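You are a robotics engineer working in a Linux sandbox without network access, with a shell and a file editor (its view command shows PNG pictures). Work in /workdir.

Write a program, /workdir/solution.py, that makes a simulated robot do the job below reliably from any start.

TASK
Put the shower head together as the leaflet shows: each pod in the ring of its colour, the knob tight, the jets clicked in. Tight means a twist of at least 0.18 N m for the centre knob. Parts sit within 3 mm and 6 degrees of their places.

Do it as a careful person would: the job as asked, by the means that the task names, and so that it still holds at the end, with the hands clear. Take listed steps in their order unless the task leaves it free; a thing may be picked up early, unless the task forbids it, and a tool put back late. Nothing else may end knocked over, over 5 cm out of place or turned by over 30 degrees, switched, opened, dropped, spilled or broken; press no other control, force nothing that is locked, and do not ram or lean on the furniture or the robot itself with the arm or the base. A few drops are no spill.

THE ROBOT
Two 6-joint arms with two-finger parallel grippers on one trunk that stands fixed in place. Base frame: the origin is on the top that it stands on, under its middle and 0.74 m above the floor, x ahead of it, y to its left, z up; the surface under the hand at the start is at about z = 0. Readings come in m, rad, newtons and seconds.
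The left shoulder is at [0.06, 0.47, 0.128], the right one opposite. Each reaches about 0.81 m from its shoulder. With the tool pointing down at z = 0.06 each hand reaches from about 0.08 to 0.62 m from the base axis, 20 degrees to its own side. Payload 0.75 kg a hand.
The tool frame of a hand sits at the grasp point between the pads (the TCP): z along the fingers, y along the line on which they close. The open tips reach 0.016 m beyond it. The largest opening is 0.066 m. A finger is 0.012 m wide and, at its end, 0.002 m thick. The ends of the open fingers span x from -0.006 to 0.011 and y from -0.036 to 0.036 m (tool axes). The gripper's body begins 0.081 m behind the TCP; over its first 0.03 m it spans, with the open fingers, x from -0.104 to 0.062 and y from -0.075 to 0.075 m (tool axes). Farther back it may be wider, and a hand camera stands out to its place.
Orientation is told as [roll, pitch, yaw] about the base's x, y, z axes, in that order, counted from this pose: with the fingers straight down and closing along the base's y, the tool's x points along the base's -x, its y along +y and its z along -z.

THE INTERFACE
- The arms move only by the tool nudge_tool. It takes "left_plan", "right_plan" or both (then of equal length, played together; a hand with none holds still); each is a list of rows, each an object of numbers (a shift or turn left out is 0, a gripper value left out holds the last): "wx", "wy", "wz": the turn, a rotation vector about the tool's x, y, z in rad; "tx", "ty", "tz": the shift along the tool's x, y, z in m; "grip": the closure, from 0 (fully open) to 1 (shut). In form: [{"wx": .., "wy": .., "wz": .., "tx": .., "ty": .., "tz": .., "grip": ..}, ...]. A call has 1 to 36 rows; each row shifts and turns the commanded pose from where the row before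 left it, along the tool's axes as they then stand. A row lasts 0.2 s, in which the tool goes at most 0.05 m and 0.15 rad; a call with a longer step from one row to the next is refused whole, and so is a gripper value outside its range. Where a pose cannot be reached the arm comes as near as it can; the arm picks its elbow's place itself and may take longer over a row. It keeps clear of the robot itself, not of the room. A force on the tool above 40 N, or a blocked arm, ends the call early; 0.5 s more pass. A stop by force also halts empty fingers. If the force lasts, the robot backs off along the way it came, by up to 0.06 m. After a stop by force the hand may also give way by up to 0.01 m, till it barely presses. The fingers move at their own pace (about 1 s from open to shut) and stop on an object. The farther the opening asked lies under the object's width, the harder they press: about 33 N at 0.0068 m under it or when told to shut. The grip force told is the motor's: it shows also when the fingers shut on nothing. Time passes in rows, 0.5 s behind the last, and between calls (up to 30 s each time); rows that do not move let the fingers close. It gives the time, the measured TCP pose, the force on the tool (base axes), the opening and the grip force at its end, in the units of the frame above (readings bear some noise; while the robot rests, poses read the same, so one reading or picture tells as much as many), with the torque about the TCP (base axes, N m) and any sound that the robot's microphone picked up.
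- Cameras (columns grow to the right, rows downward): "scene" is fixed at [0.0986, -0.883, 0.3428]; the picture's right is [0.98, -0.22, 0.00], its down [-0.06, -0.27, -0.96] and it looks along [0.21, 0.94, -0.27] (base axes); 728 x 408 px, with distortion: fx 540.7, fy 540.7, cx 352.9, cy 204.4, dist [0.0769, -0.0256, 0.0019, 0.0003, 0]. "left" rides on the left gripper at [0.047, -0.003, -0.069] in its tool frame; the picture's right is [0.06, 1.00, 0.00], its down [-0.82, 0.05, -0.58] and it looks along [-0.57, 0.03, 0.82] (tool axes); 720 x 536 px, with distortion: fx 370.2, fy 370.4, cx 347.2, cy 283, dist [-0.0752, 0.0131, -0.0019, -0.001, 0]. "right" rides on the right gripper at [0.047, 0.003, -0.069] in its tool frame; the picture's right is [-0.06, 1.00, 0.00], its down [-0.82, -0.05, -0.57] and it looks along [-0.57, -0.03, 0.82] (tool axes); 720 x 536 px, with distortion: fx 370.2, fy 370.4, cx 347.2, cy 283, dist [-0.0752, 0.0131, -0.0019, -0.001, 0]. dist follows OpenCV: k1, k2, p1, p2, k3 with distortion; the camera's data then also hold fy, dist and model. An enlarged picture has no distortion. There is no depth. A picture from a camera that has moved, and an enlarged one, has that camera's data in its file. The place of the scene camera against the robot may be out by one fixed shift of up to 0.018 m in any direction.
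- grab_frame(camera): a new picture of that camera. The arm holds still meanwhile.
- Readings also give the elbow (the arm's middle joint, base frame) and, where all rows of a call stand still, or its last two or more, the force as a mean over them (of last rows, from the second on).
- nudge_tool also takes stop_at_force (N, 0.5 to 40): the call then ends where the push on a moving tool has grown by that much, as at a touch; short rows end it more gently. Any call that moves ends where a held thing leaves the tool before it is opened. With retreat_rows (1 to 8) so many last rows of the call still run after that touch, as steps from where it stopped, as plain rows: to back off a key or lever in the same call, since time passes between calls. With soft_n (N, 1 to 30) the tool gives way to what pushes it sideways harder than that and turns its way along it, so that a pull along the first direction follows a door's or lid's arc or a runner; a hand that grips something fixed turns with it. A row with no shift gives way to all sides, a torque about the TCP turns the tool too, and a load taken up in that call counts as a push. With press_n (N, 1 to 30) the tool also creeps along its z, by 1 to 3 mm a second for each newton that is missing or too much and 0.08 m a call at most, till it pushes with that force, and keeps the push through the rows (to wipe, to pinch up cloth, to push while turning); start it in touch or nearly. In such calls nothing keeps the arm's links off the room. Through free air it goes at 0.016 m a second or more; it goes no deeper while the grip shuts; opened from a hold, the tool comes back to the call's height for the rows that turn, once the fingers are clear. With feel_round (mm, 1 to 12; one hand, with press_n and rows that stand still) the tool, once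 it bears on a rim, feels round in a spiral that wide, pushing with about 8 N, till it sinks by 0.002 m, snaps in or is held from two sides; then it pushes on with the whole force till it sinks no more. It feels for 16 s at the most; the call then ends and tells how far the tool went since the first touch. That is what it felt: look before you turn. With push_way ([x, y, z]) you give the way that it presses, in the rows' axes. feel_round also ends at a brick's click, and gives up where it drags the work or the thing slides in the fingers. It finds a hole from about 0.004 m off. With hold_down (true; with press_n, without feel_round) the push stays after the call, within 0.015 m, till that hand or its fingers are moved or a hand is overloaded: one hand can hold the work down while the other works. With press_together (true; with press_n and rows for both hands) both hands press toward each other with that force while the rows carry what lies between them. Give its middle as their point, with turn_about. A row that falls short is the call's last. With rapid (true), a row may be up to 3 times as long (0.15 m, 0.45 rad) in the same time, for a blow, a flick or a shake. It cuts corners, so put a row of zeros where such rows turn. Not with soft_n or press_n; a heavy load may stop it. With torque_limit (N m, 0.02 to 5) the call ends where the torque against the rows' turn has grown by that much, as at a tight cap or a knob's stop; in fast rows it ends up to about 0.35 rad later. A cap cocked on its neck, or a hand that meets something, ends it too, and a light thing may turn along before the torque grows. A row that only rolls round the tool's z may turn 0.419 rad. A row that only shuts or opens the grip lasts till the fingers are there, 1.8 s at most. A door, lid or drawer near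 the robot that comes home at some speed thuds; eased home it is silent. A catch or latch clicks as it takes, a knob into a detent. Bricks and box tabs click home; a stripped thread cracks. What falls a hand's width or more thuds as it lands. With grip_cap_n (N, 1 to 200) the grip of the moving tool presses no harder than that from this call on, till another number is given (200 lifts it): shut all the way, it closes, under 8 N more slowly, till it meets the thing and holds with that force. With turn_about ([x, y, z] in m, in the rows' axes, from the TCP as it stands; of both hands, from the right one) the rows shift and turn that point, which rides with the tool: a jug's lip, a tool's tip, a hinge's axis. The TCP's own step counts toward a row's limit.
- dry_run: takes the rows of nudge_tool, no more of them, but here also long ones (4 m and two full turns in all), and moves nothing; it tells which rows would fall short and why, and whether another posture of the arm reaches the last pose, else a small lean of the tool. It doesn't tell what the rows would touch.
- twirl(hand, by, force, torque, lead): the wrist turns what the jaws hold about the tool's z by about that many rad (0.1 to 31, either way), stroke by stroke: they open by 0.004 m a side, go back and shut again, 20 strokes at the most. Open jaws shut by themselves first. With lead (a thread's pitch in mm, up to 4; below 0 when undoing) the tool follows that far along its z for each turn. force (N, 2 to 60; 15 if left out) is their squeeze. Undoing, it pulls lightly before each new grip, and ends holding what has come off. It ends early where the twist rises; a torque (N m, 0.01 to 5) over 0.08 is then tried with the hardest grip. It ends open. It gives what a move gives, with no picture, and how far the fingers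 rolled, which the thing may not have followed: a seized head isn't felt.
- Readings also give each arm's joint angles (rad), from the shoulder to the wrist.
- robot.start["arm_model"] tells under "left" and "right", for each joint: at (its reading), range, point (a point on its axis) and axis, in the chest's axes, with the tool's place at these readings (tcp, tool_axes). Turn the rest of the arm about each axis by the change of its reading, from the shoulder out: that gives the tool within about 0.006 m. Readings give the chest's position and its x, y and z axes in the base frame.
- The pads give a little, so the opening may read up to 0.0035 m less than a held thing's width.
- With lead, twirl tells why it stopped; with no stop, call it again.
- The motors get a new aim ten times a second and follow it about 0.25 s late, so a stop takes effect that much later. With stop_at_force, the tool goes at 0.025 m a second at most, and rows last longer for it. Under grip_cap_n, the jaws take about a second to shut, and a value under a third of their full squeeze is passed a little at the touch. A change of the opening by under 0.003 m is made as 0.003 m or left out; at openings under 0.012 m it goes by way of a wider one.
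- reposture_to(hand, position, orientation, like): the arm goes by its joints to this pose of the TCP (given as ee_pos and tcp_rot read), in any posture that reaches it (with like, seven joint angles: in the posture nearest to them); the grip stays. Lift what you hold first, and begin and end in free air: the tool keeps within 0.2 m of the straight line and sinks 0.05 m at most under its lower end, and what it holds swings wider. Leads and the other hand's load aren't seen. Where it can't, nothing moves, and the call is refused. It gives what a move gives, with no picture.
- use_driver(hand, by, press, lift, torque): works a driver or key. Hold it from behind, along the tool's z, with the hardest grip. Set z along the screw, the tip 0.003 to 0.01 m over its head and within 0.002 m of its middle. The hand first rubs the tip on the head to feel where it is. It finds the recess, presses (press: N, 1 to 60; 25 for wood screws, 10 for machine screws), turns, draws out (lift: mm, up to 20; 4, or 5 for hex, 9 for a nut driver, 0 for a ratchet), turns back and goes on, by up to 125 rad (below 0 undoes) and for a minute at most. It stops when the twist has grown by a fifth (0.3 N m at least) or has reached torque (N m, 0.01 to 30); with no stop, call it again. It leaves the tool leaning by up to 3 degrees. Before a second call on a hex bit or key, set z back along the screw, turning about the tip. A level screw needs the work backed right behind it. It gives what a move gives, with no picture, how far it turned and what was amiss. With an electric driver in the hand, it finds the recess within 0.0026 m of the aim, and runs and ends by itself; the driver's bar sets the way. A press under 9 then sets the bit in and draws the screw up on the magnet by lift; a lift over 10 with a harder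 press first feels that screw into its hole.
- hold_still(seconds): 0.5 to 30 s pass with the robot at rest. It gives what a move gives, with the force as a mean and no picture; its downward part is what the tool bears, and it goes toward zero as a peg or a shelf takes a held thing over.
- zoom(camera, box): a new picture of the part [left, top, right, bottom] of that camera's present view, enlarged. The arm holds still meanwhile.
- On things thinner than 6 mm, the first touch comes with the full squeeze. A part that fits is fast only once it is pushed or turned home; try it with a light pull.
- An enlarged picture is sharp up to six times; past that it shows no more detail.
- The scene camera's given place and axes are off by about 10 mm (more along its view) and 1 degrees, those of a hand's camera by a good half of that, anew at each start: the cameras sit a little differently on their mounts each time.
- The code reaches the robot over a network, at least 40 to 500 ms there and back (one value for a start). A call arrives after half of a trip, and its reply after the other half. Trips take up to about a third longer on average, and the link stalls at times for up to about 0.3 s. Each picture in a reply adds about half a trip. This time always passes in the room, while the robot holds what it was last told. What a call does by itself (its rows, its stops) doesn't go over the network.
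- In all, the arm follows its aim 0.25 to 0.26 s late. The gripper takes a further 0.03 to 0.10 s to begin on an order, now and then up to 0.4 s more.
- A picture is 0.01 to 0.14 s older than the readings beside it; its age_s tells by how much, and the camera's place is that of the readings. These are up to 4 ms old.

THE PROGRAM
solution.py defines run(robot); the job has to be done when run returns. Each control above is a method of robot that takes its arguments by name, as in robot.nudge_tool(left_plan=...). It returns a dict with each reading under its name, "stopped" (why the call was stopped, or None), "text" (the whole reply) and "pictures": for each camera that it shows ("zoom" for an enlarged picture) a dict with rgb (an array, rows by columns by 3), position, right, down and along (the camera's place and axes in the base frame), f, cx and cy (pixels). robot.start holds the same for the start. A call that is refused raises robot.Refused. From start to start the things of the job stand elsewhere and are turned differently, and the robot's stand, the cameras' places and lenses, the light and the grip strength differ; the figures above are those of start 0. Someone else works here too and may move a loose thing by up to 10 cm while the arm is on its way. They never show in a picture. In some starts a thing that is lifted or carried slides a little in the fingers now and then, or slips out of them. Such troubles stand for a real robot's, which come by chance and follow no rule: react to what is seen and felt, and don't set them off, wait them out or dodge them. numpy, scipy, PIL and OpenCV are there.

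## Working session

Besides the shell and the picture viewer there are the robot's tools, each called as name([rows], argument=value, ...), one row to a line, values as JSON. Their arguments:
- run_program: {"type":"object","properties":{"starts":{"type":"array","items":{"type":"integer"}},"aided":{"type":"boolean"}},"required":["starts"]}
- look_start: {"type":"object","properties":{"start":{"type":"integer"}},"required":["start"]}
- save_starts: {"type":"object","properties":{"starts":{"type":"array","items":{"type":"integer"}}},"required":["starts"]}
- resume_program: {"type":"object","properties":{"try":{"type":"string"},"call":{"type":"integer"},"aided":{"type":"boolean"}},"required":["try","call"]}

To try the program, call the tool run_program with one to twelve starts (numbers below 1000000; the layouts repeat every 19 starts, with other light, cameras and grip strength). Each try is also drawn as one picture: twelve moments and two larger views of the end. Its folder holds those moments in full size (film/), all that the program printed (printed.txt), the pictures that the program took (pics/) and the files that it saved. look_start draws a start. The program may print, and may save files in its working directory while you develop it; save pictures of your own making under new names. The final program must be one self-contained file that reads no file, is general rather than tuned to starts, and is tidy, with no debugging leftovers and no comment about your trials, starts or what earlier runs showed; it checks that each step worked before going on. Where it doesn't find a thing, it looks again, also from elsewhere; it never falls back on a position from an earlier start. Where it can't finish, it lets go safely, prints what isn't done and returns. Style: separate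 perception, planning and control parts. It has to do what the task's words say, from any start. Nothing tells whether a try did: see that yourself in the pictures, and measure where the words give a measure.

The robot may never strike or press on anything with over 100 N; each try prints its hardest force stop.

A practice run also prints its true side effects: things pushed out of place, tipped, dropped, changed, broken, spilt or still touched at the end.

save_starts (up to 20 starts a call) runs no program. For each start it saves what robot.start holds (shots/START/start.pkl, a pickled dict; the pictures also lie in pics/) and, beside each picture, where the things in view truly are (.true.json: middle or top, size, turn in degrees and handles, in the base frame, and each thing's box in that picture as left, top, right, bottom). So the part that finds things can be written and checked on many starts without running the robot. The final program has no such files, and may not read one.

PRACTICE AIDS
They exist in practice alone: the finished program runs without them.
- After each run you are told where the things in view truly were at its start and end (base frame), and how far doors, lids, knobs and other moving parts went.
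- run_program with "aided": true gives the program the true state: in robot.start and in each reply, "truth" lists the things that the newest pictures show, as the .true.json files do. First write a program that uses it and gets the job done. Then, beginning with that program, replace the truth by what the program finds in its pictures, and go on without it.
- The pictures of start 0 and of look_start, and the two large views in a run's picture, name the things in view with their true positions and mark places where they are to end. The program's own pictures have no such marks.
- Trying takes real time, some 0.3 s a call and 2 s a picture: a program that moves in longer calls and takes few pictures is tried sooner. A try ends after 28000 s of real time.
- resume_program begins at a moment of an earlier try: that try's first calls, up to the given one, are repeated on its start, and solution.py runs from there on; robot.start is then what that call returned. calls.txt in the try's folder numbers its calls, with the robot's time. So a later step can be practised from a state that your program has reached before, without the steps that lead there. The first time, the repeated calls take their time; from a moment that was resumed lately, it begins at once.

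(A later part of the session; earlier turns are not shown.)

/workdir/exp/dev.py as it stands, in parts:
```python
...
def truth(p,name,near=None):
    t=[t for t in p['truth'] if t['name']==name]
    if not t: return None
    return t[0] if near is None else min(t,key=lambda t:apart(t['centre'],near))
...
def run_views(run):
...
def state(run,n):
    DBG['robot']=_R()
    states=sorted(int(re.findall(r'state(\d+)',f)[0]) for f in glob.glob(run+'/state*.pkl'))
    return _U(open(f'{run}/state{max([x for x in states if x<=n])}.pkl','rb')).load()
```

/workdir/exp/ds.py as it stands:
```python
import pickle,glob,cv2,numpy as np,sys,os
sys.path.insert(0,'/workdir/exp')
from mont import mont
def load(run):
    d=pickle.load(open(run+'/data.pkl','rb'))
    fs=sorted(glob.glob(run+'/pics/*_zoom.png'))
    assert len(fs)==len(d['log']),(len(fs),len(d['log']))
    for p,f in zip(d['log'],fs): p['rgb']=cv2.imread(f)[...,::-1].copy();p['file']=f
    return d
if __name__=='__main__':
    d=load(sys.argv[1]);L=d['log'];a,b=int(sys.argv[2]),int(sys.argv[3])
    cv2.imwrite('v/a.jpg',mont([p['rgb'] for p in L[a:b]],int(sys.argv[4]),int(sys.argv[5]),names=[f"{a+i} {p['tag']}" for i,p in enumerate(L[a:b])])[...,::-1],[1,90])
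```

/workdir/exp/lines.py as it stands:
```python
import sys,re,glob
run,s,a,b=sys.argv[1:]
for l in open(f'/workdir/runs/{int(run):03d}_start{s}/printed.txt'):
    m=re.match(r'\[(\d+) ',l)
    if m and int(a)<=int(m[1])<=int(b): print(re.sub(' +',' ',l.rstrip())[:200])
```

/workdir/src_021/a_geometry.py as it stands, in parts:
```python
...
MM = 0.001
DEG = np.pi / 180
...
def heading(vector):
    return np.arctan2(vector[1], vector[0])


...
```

```bash
cd /workdir && cat src/i_job.py
```

```text
# =============================================================================
# The job: getting to know the bench
# =============================================================================

FITTER, HELPER = "right", "left"
SURVEY_LANES = {"right": (-0.06, -0.22, -0.38), "left": (0.04, 0.17, 0.31)}
SURVEY_STOPS = ((0.22, -0.1), (0.29, 0.0), (0.33, 0.3))
PARKED = {"right": pose((0.3, -0.42, 0.2), FINGERS_DOWN), "left": pose((0.3, 0.42, 0.2), FINGERS_DOWN)}


class Lost(Setback):
    """A part is not to be found."""


class Bench:
    """The two arms, and what they have seen of the things before them.

    `wanted` counts the parts of each kind that are still to be fitted, and `stock` lists where they are
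    thought to lie, the likeliest first.
    """

    def __init__(self, robot):
        self.arms = {side: Arm(robot, side) for side in (HELPER, FITTER)}
        self.linkages = {side: arm.linkage for side, arm in self.arms.items()}
        self.parked = set()
        self.board, self.bowl, self.doubt, self.rings = None, None, 0.0, {}
        self.wanted = {kind: 1 for kind in (FLOW_LIMITER, MINERAL_POD, CARBON_POD, CLAY_POD, CHANNEL, MASSAGE_ROTOR, SPRAY, CENTRE_KNOB)}
        self.wanted[JET_NOZZLE] = 4
        self.stock, self.fitted, self.mishaps = {}, [], []
        self.surveys = 0

    @property
    def work(self):
        """The shower head as far as it is built, and the fixtures round it."""
        return Scene(self.board, self.bowl, self.fitted, self.doubt, self.mishaps)

    @property
    def hub(self):
        return carry(self.bowl.frame, UP * 48 * MM)

    @property
    def covers(self):
        return [self.bowl, *self.fitted]

    @property
    def scene(self):
        return self.work.having(*(body for kind, bodies in self.stock.items() for body in bodies[:self.wanted[kind]]))

    def travel(self, arm, tool, gap=None, rest=3):
        """Take one hand to a pose by a free way, the other being parked first."""
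        for other in self.arms.values():
            if other is not arm:
                self.park(other)
        self.parked.discard(arm.side)
        self.move(arm, tool, gap, rest)

    def move(self, arm, tool, gap=None, rest=3):
        if not arm.aim_known:
            arm.fix_aim()
        corners = [np.clip(arm.linkage.joints(tool), Linkage.LOW, Linkage.HIGH)]
        try:
            if self.bowl:
                carried = [hand_points(arm.gap), surface_points(arm.held) if arm.held else hand_points(arm.gap if gap is None else gap)]
                corners = plan_route(arm.linkage, self.scene, arm.joints, corners[0], np.vstack(carried))
            arm.follow(corners, gap=gap, rest=rest)
        except Setback:
            arm.rise(LIFT)
            raise

    def park(self, arm):
        if arm.side not in self.parked:
            self.move(arm, PARKED[arm.side], rest=0)
            self.parked.add(arm.side)

    def view_from(self, arm, spot, point, radius, rest=4):
        self.travel(arm, spot.tool, WIDE_OPEN, rest=rest)
        return arm.look(point, radius)

    def survey(self):
        """Pictures of the whole table; each time from slightly other places."""
        views, aside = [], (0, 0.04, -0.04)[self.surveys % 3]
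        self.surveys += 1
        for arm in self.arms.values():
            for k, y in enumerate(SURVEY_LANES[arm.side]):
                for x, lean in SURVEY_STOPS[::1 - 2 * (k % 2)]:
                    self.travel(arm, pose((x, y + aside, 0.2), tool_axes(-6 * aside, lean)), WIDE_OPEN)
                    views.append(arm.look())
        return views

    def sight(self, arm, shape, near, count, distances, leans):
        """Views of a plate or the bowl from many postures, each with the pose that it alone shows."""
        sightings = []
        for spot in varied_viewpoints(viewpoints(arm.calibration, self.scene, near, distances, leans), count):
            view = self.view_from(arm, spot, near, 0.07, rest=7)
            sightings.append(Sighting(shape, view, near, 0.04))
        log("sight", arm.side, np.array([s.body.score for s in sightings]), len(in_accord(sightings)))  #DBG
        sightings = in_accord(sightings)
        if len(sightings) < 0.65 * count:
            raise Setback("the pictures for the calibration do not agree")
        return sightings

    def calibrate(self, views):
        """Learn each arm's errors on the plate nearer to it and on the bowl, and with that where the bowl stands."""
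        places = {kind.shape: first_sight(kind, views) for kind in (BODY, SPRAY, CHANNEL)}
        plates = [(shape, place) for shape, place in places.items() if place is not None and shape is not BOWL]
        if not plates or places[BOWL] is None:
            raise Setback("the bowl or the plates are not to be seen")
        self.assume_bowl(pose((*places[BOWL][:2], BOARD_TOP)), 0.03)
        sightings = []
        for side, count, distances, leans in ((FITTER, 6, (0.16, 0.2), (-0.2, 0, 0.2, 0.4)), (HELPER, 4, (0.2, 0.24), (0.2, 0.4, 0.6))):
            arm = self.arms[side]
            shape, place = min(plates, key=lambda plate: apart(plate[1], arm.linkage.shoulder))
            own = self.sight(arm, shape, place, 8, (0.17, 0.23), (-0.3, 0, 0.3))
            adjust(own)
            if side == FITTER:
                self.refind_bowl([view for view in views if view.calibration is arm.calibration])
            sightings += own + self.sight(arm, BOWL, self.bowl.middle, count, distances, leans)
            bodies, misfits = adjust(sightings)
            self.assume_bowl(bodies[BOWL].frame, 0.015)
            log("adjust", misfits / MM, self.bowl.frame[:3, 3] / MM, tilt(self.bowl.frame) / DEG, heading(self.bowl.frame[:3, 0]) / DEG, "\n  ", arm.calibration.errors / np.r_[[DEG] * 6, [MM] * 3, [DEG] * 3])  #DBG
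            if misfits.max() > 1.2 * MM:
                raise Setback("the calibration does not fit its pictures")
        self.doubt = 0.0
        self.rings = ring_centres(self.bowl, [sighting.view for sighting in sightings if sighting.shape is BOWL])

    def assume_bowl(self, frame, doubt):
        self.board, self.bowl, self.doubt = frame, Body(BOWL, frame), doubt

    def refind_bowl(self, views):
        for view in views:
            view.update()
        self.assume_bowl(pose((*rough_fit(BODY, views, self.bowl.middle, 0.045).middle[:2], BOARD_TOP)), 0.015)

    def take_stock(self, views):
        for view in views:
            view.update()
            self.work.blot_out(view)
        self.stock = take_stock({kind: count for kind, count in self.wanted.items() if count}, views, self.work.footing)
        log_stock(self)  #DBG

    def get_bearings(self):
        for attempts_left in (2, 1, 0):
            try:
                views = self.survey()
                self.calibrate(views)
                return self.take_stock(views)
            except Setback as trouble:
                log("SETBACK bearings", trouble)  #DBG
                if not attempts_left:
                    raise

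    def close_ups(self, arm, point, scene, body=None, leans=(0.05, 0.25, 0.45, 0.65)):
        """Viewpoints for a close look at a point, each with the share of a body that is hidden from there."""
        choices = (viewpoints(arm.calibration, scene, point, (0.17,), leans)
                   or viewpoints(arm.calibration, scene, point, (0.22, 0.27), leans))
        for spot in choices if body else ():
            spot.hidden = self.work.hidden_share(body, spot.eye)
        return choices

    def add_view(self, arm, views, choices, body, facing=np.zeros(3)):
        spot = next_viewpoint(choices, arm.joints, [unit(body.middle - view.eye) for view in views], facing)
        views.append(self.view_from(arm, spot, body.middle, body.shape.girth + 0.022))

    def credible(self, kind, body, views):
        """Whether a fit shows a loose part of this kind."""
        return (body.score > 0.43 and conviction(kind, body, views) > 0.36 and self.work.footing(body) > 0.5
                and all(np.linalg.norm(body.middle - other.middle) > 8 * MM for other in self.fitted if other.shape is body.shape))

    def nearer_arm(self, body):
        return min(self.arms.values(), key=lambda arm: apart(arm.linkage.shoulder, body.middle) - 0.15 * (arm.side == FITTER))

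    def inspect(self, arm, kind, guess):
        """The part at a place where one is guessed to lie, as close views show it; None if it is not there."""
        choices, views = self.close_ups(arm, guess.middle, self.scene.without(guess), guess), []
        if not choices:
            return None
        for _ in range(3 if len(kind.shape.key) else 2):
            self.add_view(arm, views, choices, guess)
        body = fit_anyhow(kind.shape, views, guess.middle, 0.016, kind.tilts, self.covers)
        if 20 * DEG < tilt(body.frame) < 160 * DEG and body.score > 0.35:
            self.add_view(arm, views, choices, body, facing=body.axis)
            body = fit_anyhow(kind.shape, views, body.middle, 0.005, kind.tilts, self.covers)
        if self.work.rise_from_bowl(guess) and not self.credible(kind, body, views):
            log_fit("  rather not", kind, body, 0)  #DBG
            body = fit_nearby(guess, views, shift_grid(4 * MM, 0.4 * MM, np.arange(-4, 4.1, 0.5) * MM), self.covers)
            body = right_way_round(body, views, self.covers) if 180 in kind.tilts else body
        log_fit("inspect " + arm.side, kind, body, colour_match(kind, body, views), "bear %.1f" % (self.work.clearance(surface_points(body)) / MM))  #DBG
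        return body if self.credible(kind, body, views) else None

    def search_bowl(self, kind):
        """Put a part that lies in the bowl, or on what is fitted in it, first in the stock."""
        arm, views = self.arms[FITTER], []
        choices = self.close_ups(arm, self.hub, self.scene, leans=(-0.25, 0, 0.25))
        for _ in range(3):
            self.add_view(arm, views, choices, self.bowl)
        guesses = [self.work.let_fall(Body(kind.shape, self.bowl.frame @ pose((*spot, 0.08)))) for spot in [(0, 0), *circle(0.03, 8)]]
        fits = [fit_anyhow(kind.shape, views, guess.middle, 0.014, kind.tilts, self.covers) for guess in guesses]
        fits = [body for body in fits if self.credible(kind, body, views)]
        log("search bowl", [(round(body.score, 2), body.middle / MM) for body in fits])  #DBG
        self.stock[kind][:0] = sorted(fits, key=lambda body: -body.score)[:1]

    def search_table(self, kind):
        self.take_stock(self.survey())

    def find(self, kind):
        """A part of this kind that is not yet fitted, and the arm that saw it.

        It is put first in the stock.  A missing one is searched for.
        """
        searches = [self.search_table, self.search_bowl, self.search_table, self.search_table]
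        if any(self.work.rise_from_bowl(guess) for guess in self.stock[kind][:1]):
            searches.insert(0, self.search_bowl)
        while searches or self.stock[kind]:
            if searches and len(self.stock[kind]) < self.wanted[kind]:
                searches.pop(0)(kind)
                continue
            arm = self.nearer_arm(self.stock[kind][0])
            body = self.inspect(arm, kind, self.stock[kind][0])
            if body:
                self.stock[kind] = [body, *self.stock[kind][1:self.wanted[kind]]]
                return body, arm
            del self.stock[kind][0]
        raise Lost("it is nowhere to be seen")

    def note_fitted(self, kind, seat, seen):
        """Once the spray plate hides the bowl, all else is placed by where that plate is seen."""
        del self.stock[kind][0]
        self.wanted[kind] -= 1
        self.fitted.append(seat)
        if kind is SPRAY:
            self.shift_work(seen.frame @ inverse(seat.frame))

    def shift_work(self, move):
        for part in self.covers:
            part.frame = move @ part.frame

    def look_over_work(self, body):
        """Two views of the bowl that show a body in it.  The bowl is not fixed, so they also tell anew where it stands."""
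        arm, views = self.arms[FITTER], []
        choices = self.close_ups(arm, self.hub, self.scene, body)
        for _ in range(2):
            self.add_view(arm, views, choices, self.bowl)
        mark = next((part for part in self.fitted if part.shape is SPRAY_PLATE), self.bowl)
        self.shift_work(align_on(mark, views, [part for part in (*self.fitted, body) if part is not mark]))
        return views


# =============================================================================
# The job: handling the parts
# =============================================================================

PINCH = np.array([PAD_MIDDLE, 0, 13 * MM])
ROCKING = ((2.5 * MM, 1.5 * DEG), (3.5 * MM, 2.5 * DEG), (4.5 * MM, 3.5 * DEG))


def centred(held):
    """A held part as the pads will have set it: between them, and square to them."""
    axis = held.axis * (0, 1, 0) if abs(held.axis[1]) > 0.7 else held.axis * (1, 0, 1)
    axes = turn(np.cross(held.axis, unit(axis))) @ held.frame[:3, :3]
    return body_at(held.shape, held.middle * (1, 0, 1), axes)


class Handler:
    """Takes one part with one arm, and sets it down somewhere."""

    def __init__(self, bench, kind, errand):
        self.bench, self.kind, self.errand = bench, kind, errand
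        self.arm, self.part = bench.arms[errand.side], bench.stock[kind][0]
        self.headroom = max(LIFT, bench.scene.rise_from_bowl(self.part))

    def holding(self):
        return self.arm.held is not None and -5 * MM < self.arm.gap - self.errand.width < 2 * MM

    def pick_up(self):
        bench, arm, part, errand = self.bench, self.arm, self.part, self.errand
        bench.travel(arm, shifted(errand.grasp, UP * self.headroom), errand.opening)
        view = arm.look(part.middle, part.shape.girth + 0.01)
        seen = best_shifts([part], [view], shift_grid(4 * MM, 0.2 * MM), 0.3 * MM, ALL_EDGES, bench.covers)[0]
        closer = refine(seen, [view], (0.7, 0.5, 0.3), ALL_EDGES, bench.covers)
        log("  hover", "%.2f %.2f" % (seen.score, agreement(closer, [view], ALL_EDGES, bench.covers)), (seen.middle - part.middle) / MM, (closer.middle - seen.middle) / MM)  #DBG
        if seen.score < 0.3 and (agreement(closer, [view], ALL_EDGES, bench.covers) < 0.5 or apart(closer.middle, seen.middle) > 2 * MM):
            raise Setback("it is no longer where it was")
        bench.mishaps.append(errand.grasp)
        tolerance = min((errand.opening - errand.width) / 5, 1.2 * MM)
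        arm.close_in(shifted(errand.grasp, seen.middle - part.middle), PINCH, self.headroom - 12 * MM, tolerance)
        arm.set_gap(0)
        arm.held = centred(Body(part.shape, inverse(arm.tool) @ seen.frame))
        del bench.stock[self.kind][0]
        log("  gap %.1f %.1f" % (arm.gap / MM, errand.width / MM), arm.reading("gripper_force"), arm.miss(errand.grasp, PINCH) / MM)  #DBG
        if not self.holding():
            raise Setback("the fingers missed it")
        bench.mishaps.clear()
        arm.rise(self.headroom)

    def look_in_hand(self):
        """See anew how the part sits in the fingers; returns how far it has moved in them."""
        arm, before = self.arm, self.arm.held
        if not self.holding():
            raise Setback("it slipped out of the fingers")
        seen = fit_in_hand(before, arm.look(carry(arm.tool, before.middle), before.shape.girth + 0.012))
        log("  in hand %.2f" % seen.score, before.middle / MM, "->", seen.middle / MM, "axis", before.axis / DEG, "->", seen.axis / DEG)  #DBG
        if seen.score > (0.5 if np.linalg.norm(seen.middle - before.middle) < 0.7 * MM else 0.62):
            arm.held = seen
        return np.linalg.norm(arm.held.frame[:3, 3] - before.frame[:3, 3])

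    def bring_over(self, place):
        """Bring the part to a stop just over a place's gate.  Returns the pose at which to let it go."""
        arm, release = self.arm, None
        for _ in range(6):
            nearest = None if release is None else place.release_pose(release, arm.held)
            if nearest is None or np.linalg.norm(turn_vector(nearest[:3, :3] @ release[:3, :3].T)) > 4 * DEG:
                release = plan_release(arm.linkage, self.bench.scene, arm.tool, arm.held, self.errand.width, place)
                self.bench.travel(arm, shifted(release, UP * place.approach))
                self.look_in_hand()
                continue
            release = nearest
            arm.line_up(shifted(release, UP * (place.gate + 4 * MM)), arm.held.frame[:3, 3], place.tolerance)
            if self.look_in_hand() < place.tolerance:
                return release
        raise Setback("it does not sit still in the fingers")

    def lower(self, release, place):
        """Let the part down into its place, rocking it where it catches.  Returns whether it got there."""
        arm, foot = self.arm, self.arm.held.frame[:3, 3]
        rockings = list(ROCKING) if place.gate else []

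        def height():
            return arm.miss(release, foot)[2]

        while height() > place.slack or not place.gate and height() > MM:
            before = height()
            arm.sink(min(8 * MM, before + 1.5 * MM))
            log("   sunk", arm.miss(release, foot) / MM, arm.reading("force"))  #DBG
            if place.slack < height() < before - 4 * MM:
                continue
            arm.push(foot, 5 if place.gate else 1)
            caught = height()
            log("   pushed", arm.miss(release, foot) / MM, arm.reading("force"))  #DBG
            while rockings and height() > max(place.slack, caught - 1.5 * MM):
                arm.rock(foot, 3, *rockings.pop(0))
                log("   rocked", arm.miss(release, foot) / MM, arm.reading("force"))  #DBG
            if height() < place.slack or height() > min(caught, before - 2.5 * MM) - 1.5 * MM:
                break
            arm.catch_up(foot)
        return height() < place.slack

    def set_down(self, place):
        for _ in range(3):
            release = self.bring_over(place)
            if self.lower(release, place):
                return self.let_go(place.approach)
            self.arm.glide(shifted(release, UP * place.approach))
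            self.look_in_hand()
        raise Setback("it would not go down")

    def let_go(self, lift):
        """Open the fingers and lift them clear; the part goes back on the stock."""
        arm = self.arm
        arm.relax()
        if arm.held:
            self.bench.stock[self.kind].insert(0, self.bench.work.let_fall(Body(arm.held.shape, arm.tool @ arm.held.frame)))
            arm.held = None
        arm.set_gap(max(self.errand.width + LETTING_GO, arm.gap))
        arm.rise(lift)

    def back_out(self):
        """After a setback: get clear, and put what is still held back where it lay."""
        arm, grasp = self.arm, self.errand.grasp
        if self.holding():
            arm.rise(max(10 * MM, self.bench.scene.rise_from_bowl(Body(arm.held.shape, arm.tool @ arm.held.frame))))
            self.bench.travel(arm, shifted(grasp, UP * self.headroom))
            arm.come_down(shifted(grasp, UP * 8 * MM))
            arm.sink(max(arm.miss(grasp, PINCH)[2], MM))
        self.let_go(self.headroom)


# =============================================================================
# The job: making seated parts fast
# =============================================================================

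STROKE = 5.2
MOST_STROKES = 16
SNUG_TWIST = 0.08
TIGHT_TWIST = 0.32  # the 0.18 N m asked for, the wrist's own friction, and a margin
PRESS_FORCES = (6, 10, 14, 18, 22, 26, 30)


def spin_down(arm):
    """Turn the held knob through one stroke.  Returns whether it came down on its seat."""
    with suppress(Stopped):
        arm.roll(STROKE, 0.25, torque_limit=SNUG_TWIST)
        return False
    return True


def wrench(arm):
    """Turn the held knob on in small steps.  Returns whether it came to resist with the full twist."""
    twists = [0.0]
    for _ in range(24):
        arm.roll(0.05, rest=4)
        twists.append(arm.reading("moment")[2])
        if np.mean(twists[-2:]) > TIGHT_TWIST:
            log("   wrench", twists)  #DBG
            return True
    log("   wrench failed", twists)  #DBG
    return False


def tighten(bench, seat, knob):
    """Screw the knob down, stroke by stroke, till the wrist meets the twist that it needs."""
    arm, width, snug = bench.arms[FITTER], 2 * KNOB.radius, False
    grasp = plan_turning_grasp(arm.linkage, seat, -STROKE / 2)
    first_grasp, middle = shifted(grasp, UP * (knob.middle - seat.middle)[2] / 2), shifted(grasp, -UP * 3 * MM)
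    bench.travel(arm, shifted(first_grasp, UP * LIFT), width + 2 * LETTING_GO)
    try:
        arm.close_in(first_grasp, PINCH, 13 * MM, 1.2 * MM)
        for _ in range(MOST_STROKES):
            arm.set_gap(0)
            if abs(arm.gap - width) > 3.5 * MM:
                raise Setback("the fingers missed the knob")
            arm.float_about(middle)
            log("   stroke", arm.miss(grasp, PINCH) / MM, arm.reading("force"), "gap %.1f" % (arm.gap / MM))  #DBG
            if snug and wrench(arm):
                return True
            snug = not snug and spin_down(arm)
            log("      end", arm.miss(grasp, PINCH) / MM, arm.reading("force"), arm.reading("moment"), "roll %.2f" % arm.joints[5])  #DBG
            if snug:
                arm.float_about(middle)
            arm.set_gap(width + LETTING_GO)
            arm.roll(-STROKE / 2 - arm.joints[5])
            middle = shifted(middle, -0.5 * arm.miss(shifted(grasp, -UP * MM), PINCH))
        raise Setback("the knob does not come tight")
    finally:
        arm.set_gap(width + LETTING_GO)
        arm.rise(LIFT)


def click_in(bench, seat, jet):
    """Press on a jet with the shut fingertips, harder and harder.  Returns whether it was heard to snap in."""
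    arm = bench.arms[FITTER]
    if arm.heard("snap"):
        return True
    tool, tip = plan_press(arm.linkage, bench.scene.without(bench.stock[JET_NOZZLE][0]), seat)
    bench.travel(arm, shifted(tool, UP * LIFT), 0.0)
    arm.line_up(shifted(tool, UP * 6 * MM), tip, MM)
    with suppress(Stopped):
        arm.sink(arm.miss(tool, tip)[2])
        for force in PRESS_FORCES:
            arm.push(tip, force)
            log("   press", force, arm.miss(tool, tip) / MM, arm.reading("force"), "slant %.0f" % (180 - tilt(tool) / DEG))  #DBG
            if arm.heard("snap"):
                break
    arm.relax()
    arm.rise(LIFT)
    return arm.heard("snap")


# =============================================================================
# The job: the leaflet's steps
# =============================================================================

@dataclass(frozen=True)
class Step:
    """A part, its seat, and how it is made fast.  Heights are in the bowl's frame, in mm; see Place for their meaning."""

    kind: Kind
    height: float
    gate: float
    approach: float
    slack: float = 1.7
    proud: float = 2.0
    centre: tuple = (0, 0)
    fasten: object = None

    def seat(self, bowl):
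        shape = self.kind.shape
        return Place(Body(shape, bowl.frame @ pose((*self.centre, self.height * MM))), (self.approach - self.height) * MM,
                     (self.gate - self.height) * MM, self.slack * MM, self.proud * MM, 0.75 * MM, keyed=len(shape.key) > 0)


def leaflet_steps(rings):
    return [*(Step(kind, 6, gate=12, approach=47, slack=4, centre=tuple(centre)) for kind, centre in rings.items()),
            Step(CHANNEL, 22, gate=52, approach=76),
            Step(MASSAGE_ROTOR, 26, gate=38, approach=76),
            Step(SPRAY, 39, gate=52, approach=76),
            Step(CENTRE_KNOB, 53, gate=64, approach=76, slack=8, proud=8, fasten=tighten),
            *(Step(JET_NOZZLE, 39, gate=43, approach=62, slack=2.6, proud=2.8, centre=tuple(centre), fasten=click_in)
              for centre in circle(JET_CIRCLE, 4, 0.5))]


class Fitter:
    """Carries out the steps."""

    ATTEMPTS = 14

    def __init__(self, bench):
        self.bench, self.handler = bench, None

    def check_seat(self, step):
        """The part of a step as pictures show it in its seat, and how far it stands above it."""
        bench = self.bench
        views = bench.look_over_work(step.seat(bench.bowl).body)
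        seat = step.seat(bench.bowl)
        shifts = shift_grid(1.2 * MM, 0.3 * MM, np.arange(0, seat.proud + MM, 0.5 * MM))
        body = fit_nearby(seat.body, views, shifts, bench.covers)
        log_fit("seat check", step.kind, body, colour_match(step.kind, body, views))  #DBG
        log("   off seat", carry(inverse(seat.body.frame), body.frame[:3, 3]) / MM, "%.2f" % (tilt(inverse(seat.body.frame) @ body.frame) / DEG))  #DBG
        if not (body.score > 0.38 and conviction(step.kind, body, views) > 0.3 and seat.holds(body)):
            raise Setback("it is not seen in its seat")
        return body, (body.middle - seat.body.middle)[2]

    def run_errand(self, step, directly, relays):
        """Take the step's part one move toward its seat.  Returns whether it is thought to be there.

        The arm that is to take the part looks at it for itself, since the two arms do not see quite alike.
        """
        def plan_for(part):
            return plan_errand(bench.linkages, FITTER, bench.scene.without(part), part, seat if directly else None, relays)

        bench = self.bench
        bench.arms[FITTER].sounds.clear()
        (part, seen_by), seat = bench.find(step.kind), step.seat(bench.bowl)
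        if seat.holds(part):
            return True
        errand = plan_for(part)
        if errand.side != seen_by.side:
            part = bench.stock[step.kind][0] = bench.inspect(bench.arms[errand.side], step.kind, part) or part
            errand = plan_for(part)
        log_errand(errand, part, seat)  #DBG
        self.handler = Handler(bench, step.kind, errand)
        self.handler.pick_up()
        self.handler.set_down(errand.place)
        self.handler = None
        return errand.place is seat

    def finish(self, step):
        """Check a part that is thought to be in its seat, and make it fast."""
        bench = self.bench
        body, _ = self.check_seat(step)
        if step.fasten:
            checkpoint(bench, bench.arms[FITTER].robot, "fasten")  #DBG
            felt = step.fasten(bench, step.seat(bench.bowl).body, body)
            body, proud = self.check_seat(step)
            if proud > (1.4 * MM if felt else 0.75 * MM):
                raise Setback("it is not fast")
        bench.note_fitted(step.kind, step.seat(bench.bowl).body, body)

    def clear_up(self):
        if self.handler:
            self.handler.back_out()
            self.handler = None

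    def fit(self, step):
        """Carry out a step.  After two setbacks in a row the part is first set down elsewhere."""
        setbacks = relays = 0
        for attempts_left in reversed(range(self.ATTEMPTS)):
            try:
                self.clear_up()
                if self.run_errand(step, setbacks < 2, relays):
                    return self.finish(step)
                setbacks, relays = 0, relays + 1
            except Setback as trouble:
                log("SETBACK", trouble)  #DBG
                setbacks += 1
                if isinstance(trouble, Lost) or not attempts_left:
                    raise
        raise Setback("it could not be brought to its seat")

    def withdraw(self):
        """Put down what is held, and take both hands clear."""
        for _ in range(3):
            with suppress(Setback):
                self.clear_up()
                for arm in self.bench.arms.values():
                    self.bench.park(arm)


def run(robot):
    bench = Bench(robot)
    fitter = Fitter(bench)
    try:
        if not bench.stock:  #DBG
            bench.get_bearings()  #DEDENT
        for step in leaflet_steps(bench.rings):
            checkpoint(bench, robot, step.kind.name)  #DBG
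            fitter.fit(step)
        print("The shower head is put together.")
    except (Setback, robot.Refused) as trouble:
        missing = ", ".join(f"{count} x {kind.name}" for kind, count in bench.wanted.items() if count)
        print(f"Given up, since {trouble}.  Not fitted: {missing}.")
    finally:
        fitter.withdraw()
```

```bash
cd /workdir && cat > exp/u25.py <<'EOF'
exec(open('/workdir/exp/dev.py').read())
for run,n,ks in (('runs/022_start59',520,range(120,160)),('runs/022_start73',568,range(120,156))):
    g=run_views(run);b=state(run,n)
    print(run,'model bowl',b.bowl.middle/MM, heading(b.bowl.frame[:3,0])/DEG)
    last=None
    for k in [*range(20,120,10),*ks]:
        if k>g.n: break
        p=g.P[k-1];t=truth(p,'shower head body')
        if t is None: continue
        c=np.array(t['centre'])/MM
        if last is None or np.linalg.norm(c-last)>0.2: print('  ',k,c,{a:t[a] for a in t if a in('turn','yaw','turn_deg')})
        last=c
print(t)
EOF
python exp/u25.py; python exp/lines.py 022 59 470 560 | cut -c1-220
```

```text
runs/022_start59 model bowl [411.32 -74.76  41.88] -0.699712517766239
   20 [354. -70.  44.] {'yaw': -90.0}
   100 [353. -70.  44.] {'yaw': -91.0}
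   120 [354. -70.  44.] {'yaw': -90.0}
   144 [340. -71.  51.] {'yaw': -84.0}
   151 [341. -71.  52.] {'yaw': -85.0}
   155 [351. -72.  55.] {'yaw': -89.0}
   156 [354. -70.  44.] {'yaw': -91.0}
runs/022_start73 model bowl [416.64 -69.38  48.87] -0.526648873739763
   20 [354. -70.  44.] {'yaw': -90.0}
   120 [355. -70.  44.] {'yaw': -90.0}
   134 [361. -70.  48.] {'yaw': -93.0}
   150 [361. -69.  48.] {'yaw': -92.0}
   151 [361. -70.  48.] {'yaw': -93.0}
{'name': 'shower head body', 'centre': [0.361, -0.07, 0.048], 'size': [0.104, 0.227, 0.064], 'yaw': -93.0, 'tilt': 10, 'foot_top_z': [0.0, 0.096]}
[478 p142] inspect right brown pod score 0.72 col 0.78 [426.2 -93.51 29.24] tilt 24.8 | truth off [-3.8 -5.51 -0.76] tilt 25 bear 0.3
[478 p142] errand right to [ 320.05 -149.95 18.38] tilt 0 merit -18.3 open 26 psi 15 slant 11 t=1744
[480 p143] hover 0.56 0.88 [0.2 0.6 0. ] [ 0.17 -0.13 -1.53]
[482 p143] line_up [ 0.61 0.77 -5.14] yaw 0.14 elbow 0.52
[484 p143] line_up [ 0.85 0.78 -0.47] yaw 0.09 elbow 0.50
[486 p143] line_up [0.22 0.05 0.27] yaw 0.17 elbow 0.51
[490 p143] closed in [-0.44 -0.43 -0.5 ] [3.3, 2.8, 0.7]
[491 p143] gap 20.4 22.0 32.8 [-0.34 0.07 -0.5 ]
[494 p144] in hand 0.85 [ 1.37 0. 16.93] -> [-0.01 -0.1 18.51] axis [-14.67 -0. -55.39] -> [ -7.08 -0.48 -56.85]
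[496 p145] in hand 0.85 [-0.01 -0.1 18.51] -> [ 0.02 -0.1 18.41] axis [ -7.08 -0.48 -56.85] -> [ -7.02 -0.45 -56.86]
[498 p145] line_up [ 1.32 1.38 -0.1 ] yaw 0.02 elbow 1.68
[499 p145] line_up [ 0.77 -0.29 -0.72] yaw -0.02 elbow 1.69
[500 p146] in hand 0.86 [ 0.02 -0.1 18.41] -> [ 0.04 -0.1 18.38] axis [ -7.02 -0.45 -56.86] -> [ -7.07 -0.43 -56.86]
[501 p146] sunk [ 0.68 -0.32 -0.31] [-0.6, 0.1, 4.1]
[502 p146] pushed [ 0.53 -0.36 -0.31] [0.3, -0.1, 4.9]
[509 p148] inspect right brown pod score 0.89 col 0.93 [ 320.11 -150.66 18.36] tilt 0.4 | truth off [-4.89 -2.66 -1.64] tilt 0 bear -0.0
[509 p148] errand right SEAT merit -1.9 open 36 psi 0 slant 0 t=1845
[511 p149] hover 0.59 0.89 [0. 0.4 0. ] [ 0.15 -0.03 -0.62]
[513 p149] line_up [ 1.73 1.87 -0.61] yaw 0.13 elbow 1.53
[514 p149] line_up [ 0.38 -0.3 0.19] yaw 0.13 elbow 1.54
[516 p149] closed in [ 0.67 -0.19 0.25] [0.4, 0.1, 1.0]
[517 p149] gap 20.4 22.0 32.6 [ 0.27 -0.2 -0.95]
[520 p150] in hand 0.86 [ 5.03 0. 15.55] -> [ 4.74 -0.18 16.2 ] axis [ 0.02 -0. -57.3 ] -> [ -0.44 0.27 -57.29]
[522 p150] line_up [ 3.24 2.37 11.91] yaw 0.34 elbow 1.02
[523 p150] SETBACK the hand met something
[534 p152] inspect right brown pod score 0.79 col 0.81 [ 321.2 -150. 18.61] tilt 1.0 | truth off [-4.8 -3. -1.39] tilt 0 bear 0.1
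[534 p152] errand right SEAT merit -1.9 open 36 psi 0 slant 1 t=1933
[536 p153] hover 0.63 0.89 [0. 0. 0.] [ 0.19 0.21 -0.88]
[538 p153] line_up [1. 1.02 0.8 ] yaw -0.13 elbow 1.51
[539 p153] line_up [ 0.18 0.84 -0.05] yaw 0.14 elbow 1.52
[541 p153] closed in [-0.11 0.46 1.18] [1.4, 1.0, 1.1]
[542 p153] gap 20.4 22.0 33.2 [-0.51 0.06 -0.22]
[545 p154] in hand 0.85 [ 5.06 0. 16.28] -> [ 4.26 -0.16 17.05] axis [ -0.15 -0. -57.3 ] -> [ 0.01 0.03 -57.3 ]
[547 p154] line_up [2.69 3.13 6.13] yaw -0.08 elbow 1.03
[548 p154] line_up [-0.02 2.27 3.97] yaw 0.20 elbow 1.04
[549 p154] line_up [0.85 0.95 2.64] yaw 0.19 elbow 1.05
[550 p154] line_up [1.49 0.7 0.4 ] yaw 0.34 elbow 1.06
[551 p154] line_up [ 0.15 -0.55 0.09] yaw 0.19 elbow 1.06
[552 p155] in hand 0.62 [ 4.26 -0.16 17.05] -> [8.7 0.29 9.38] axis [ 0.01 0.03 -57.3 ] -> [-28.64 -1.08 -49.61]
[553 p155] sunk [-1.37 1.71 5.84] [-1.2, 2.0, 9.7]
[554 p155] sunk [-1.34 3.49 4.05] [-2.1, 0.1, 18.8]
[555 p155] pushed [-2.47 0.97 4.08] [2.4, 5.0, 9.9]
[556 p155] rocked [-2.83 -0.75 4.23] [0.4, 2.2, 6.4]
[557 p155] rocked [-2.07 -1.9 3.95] [0.5, 1.2, 5.5]
```

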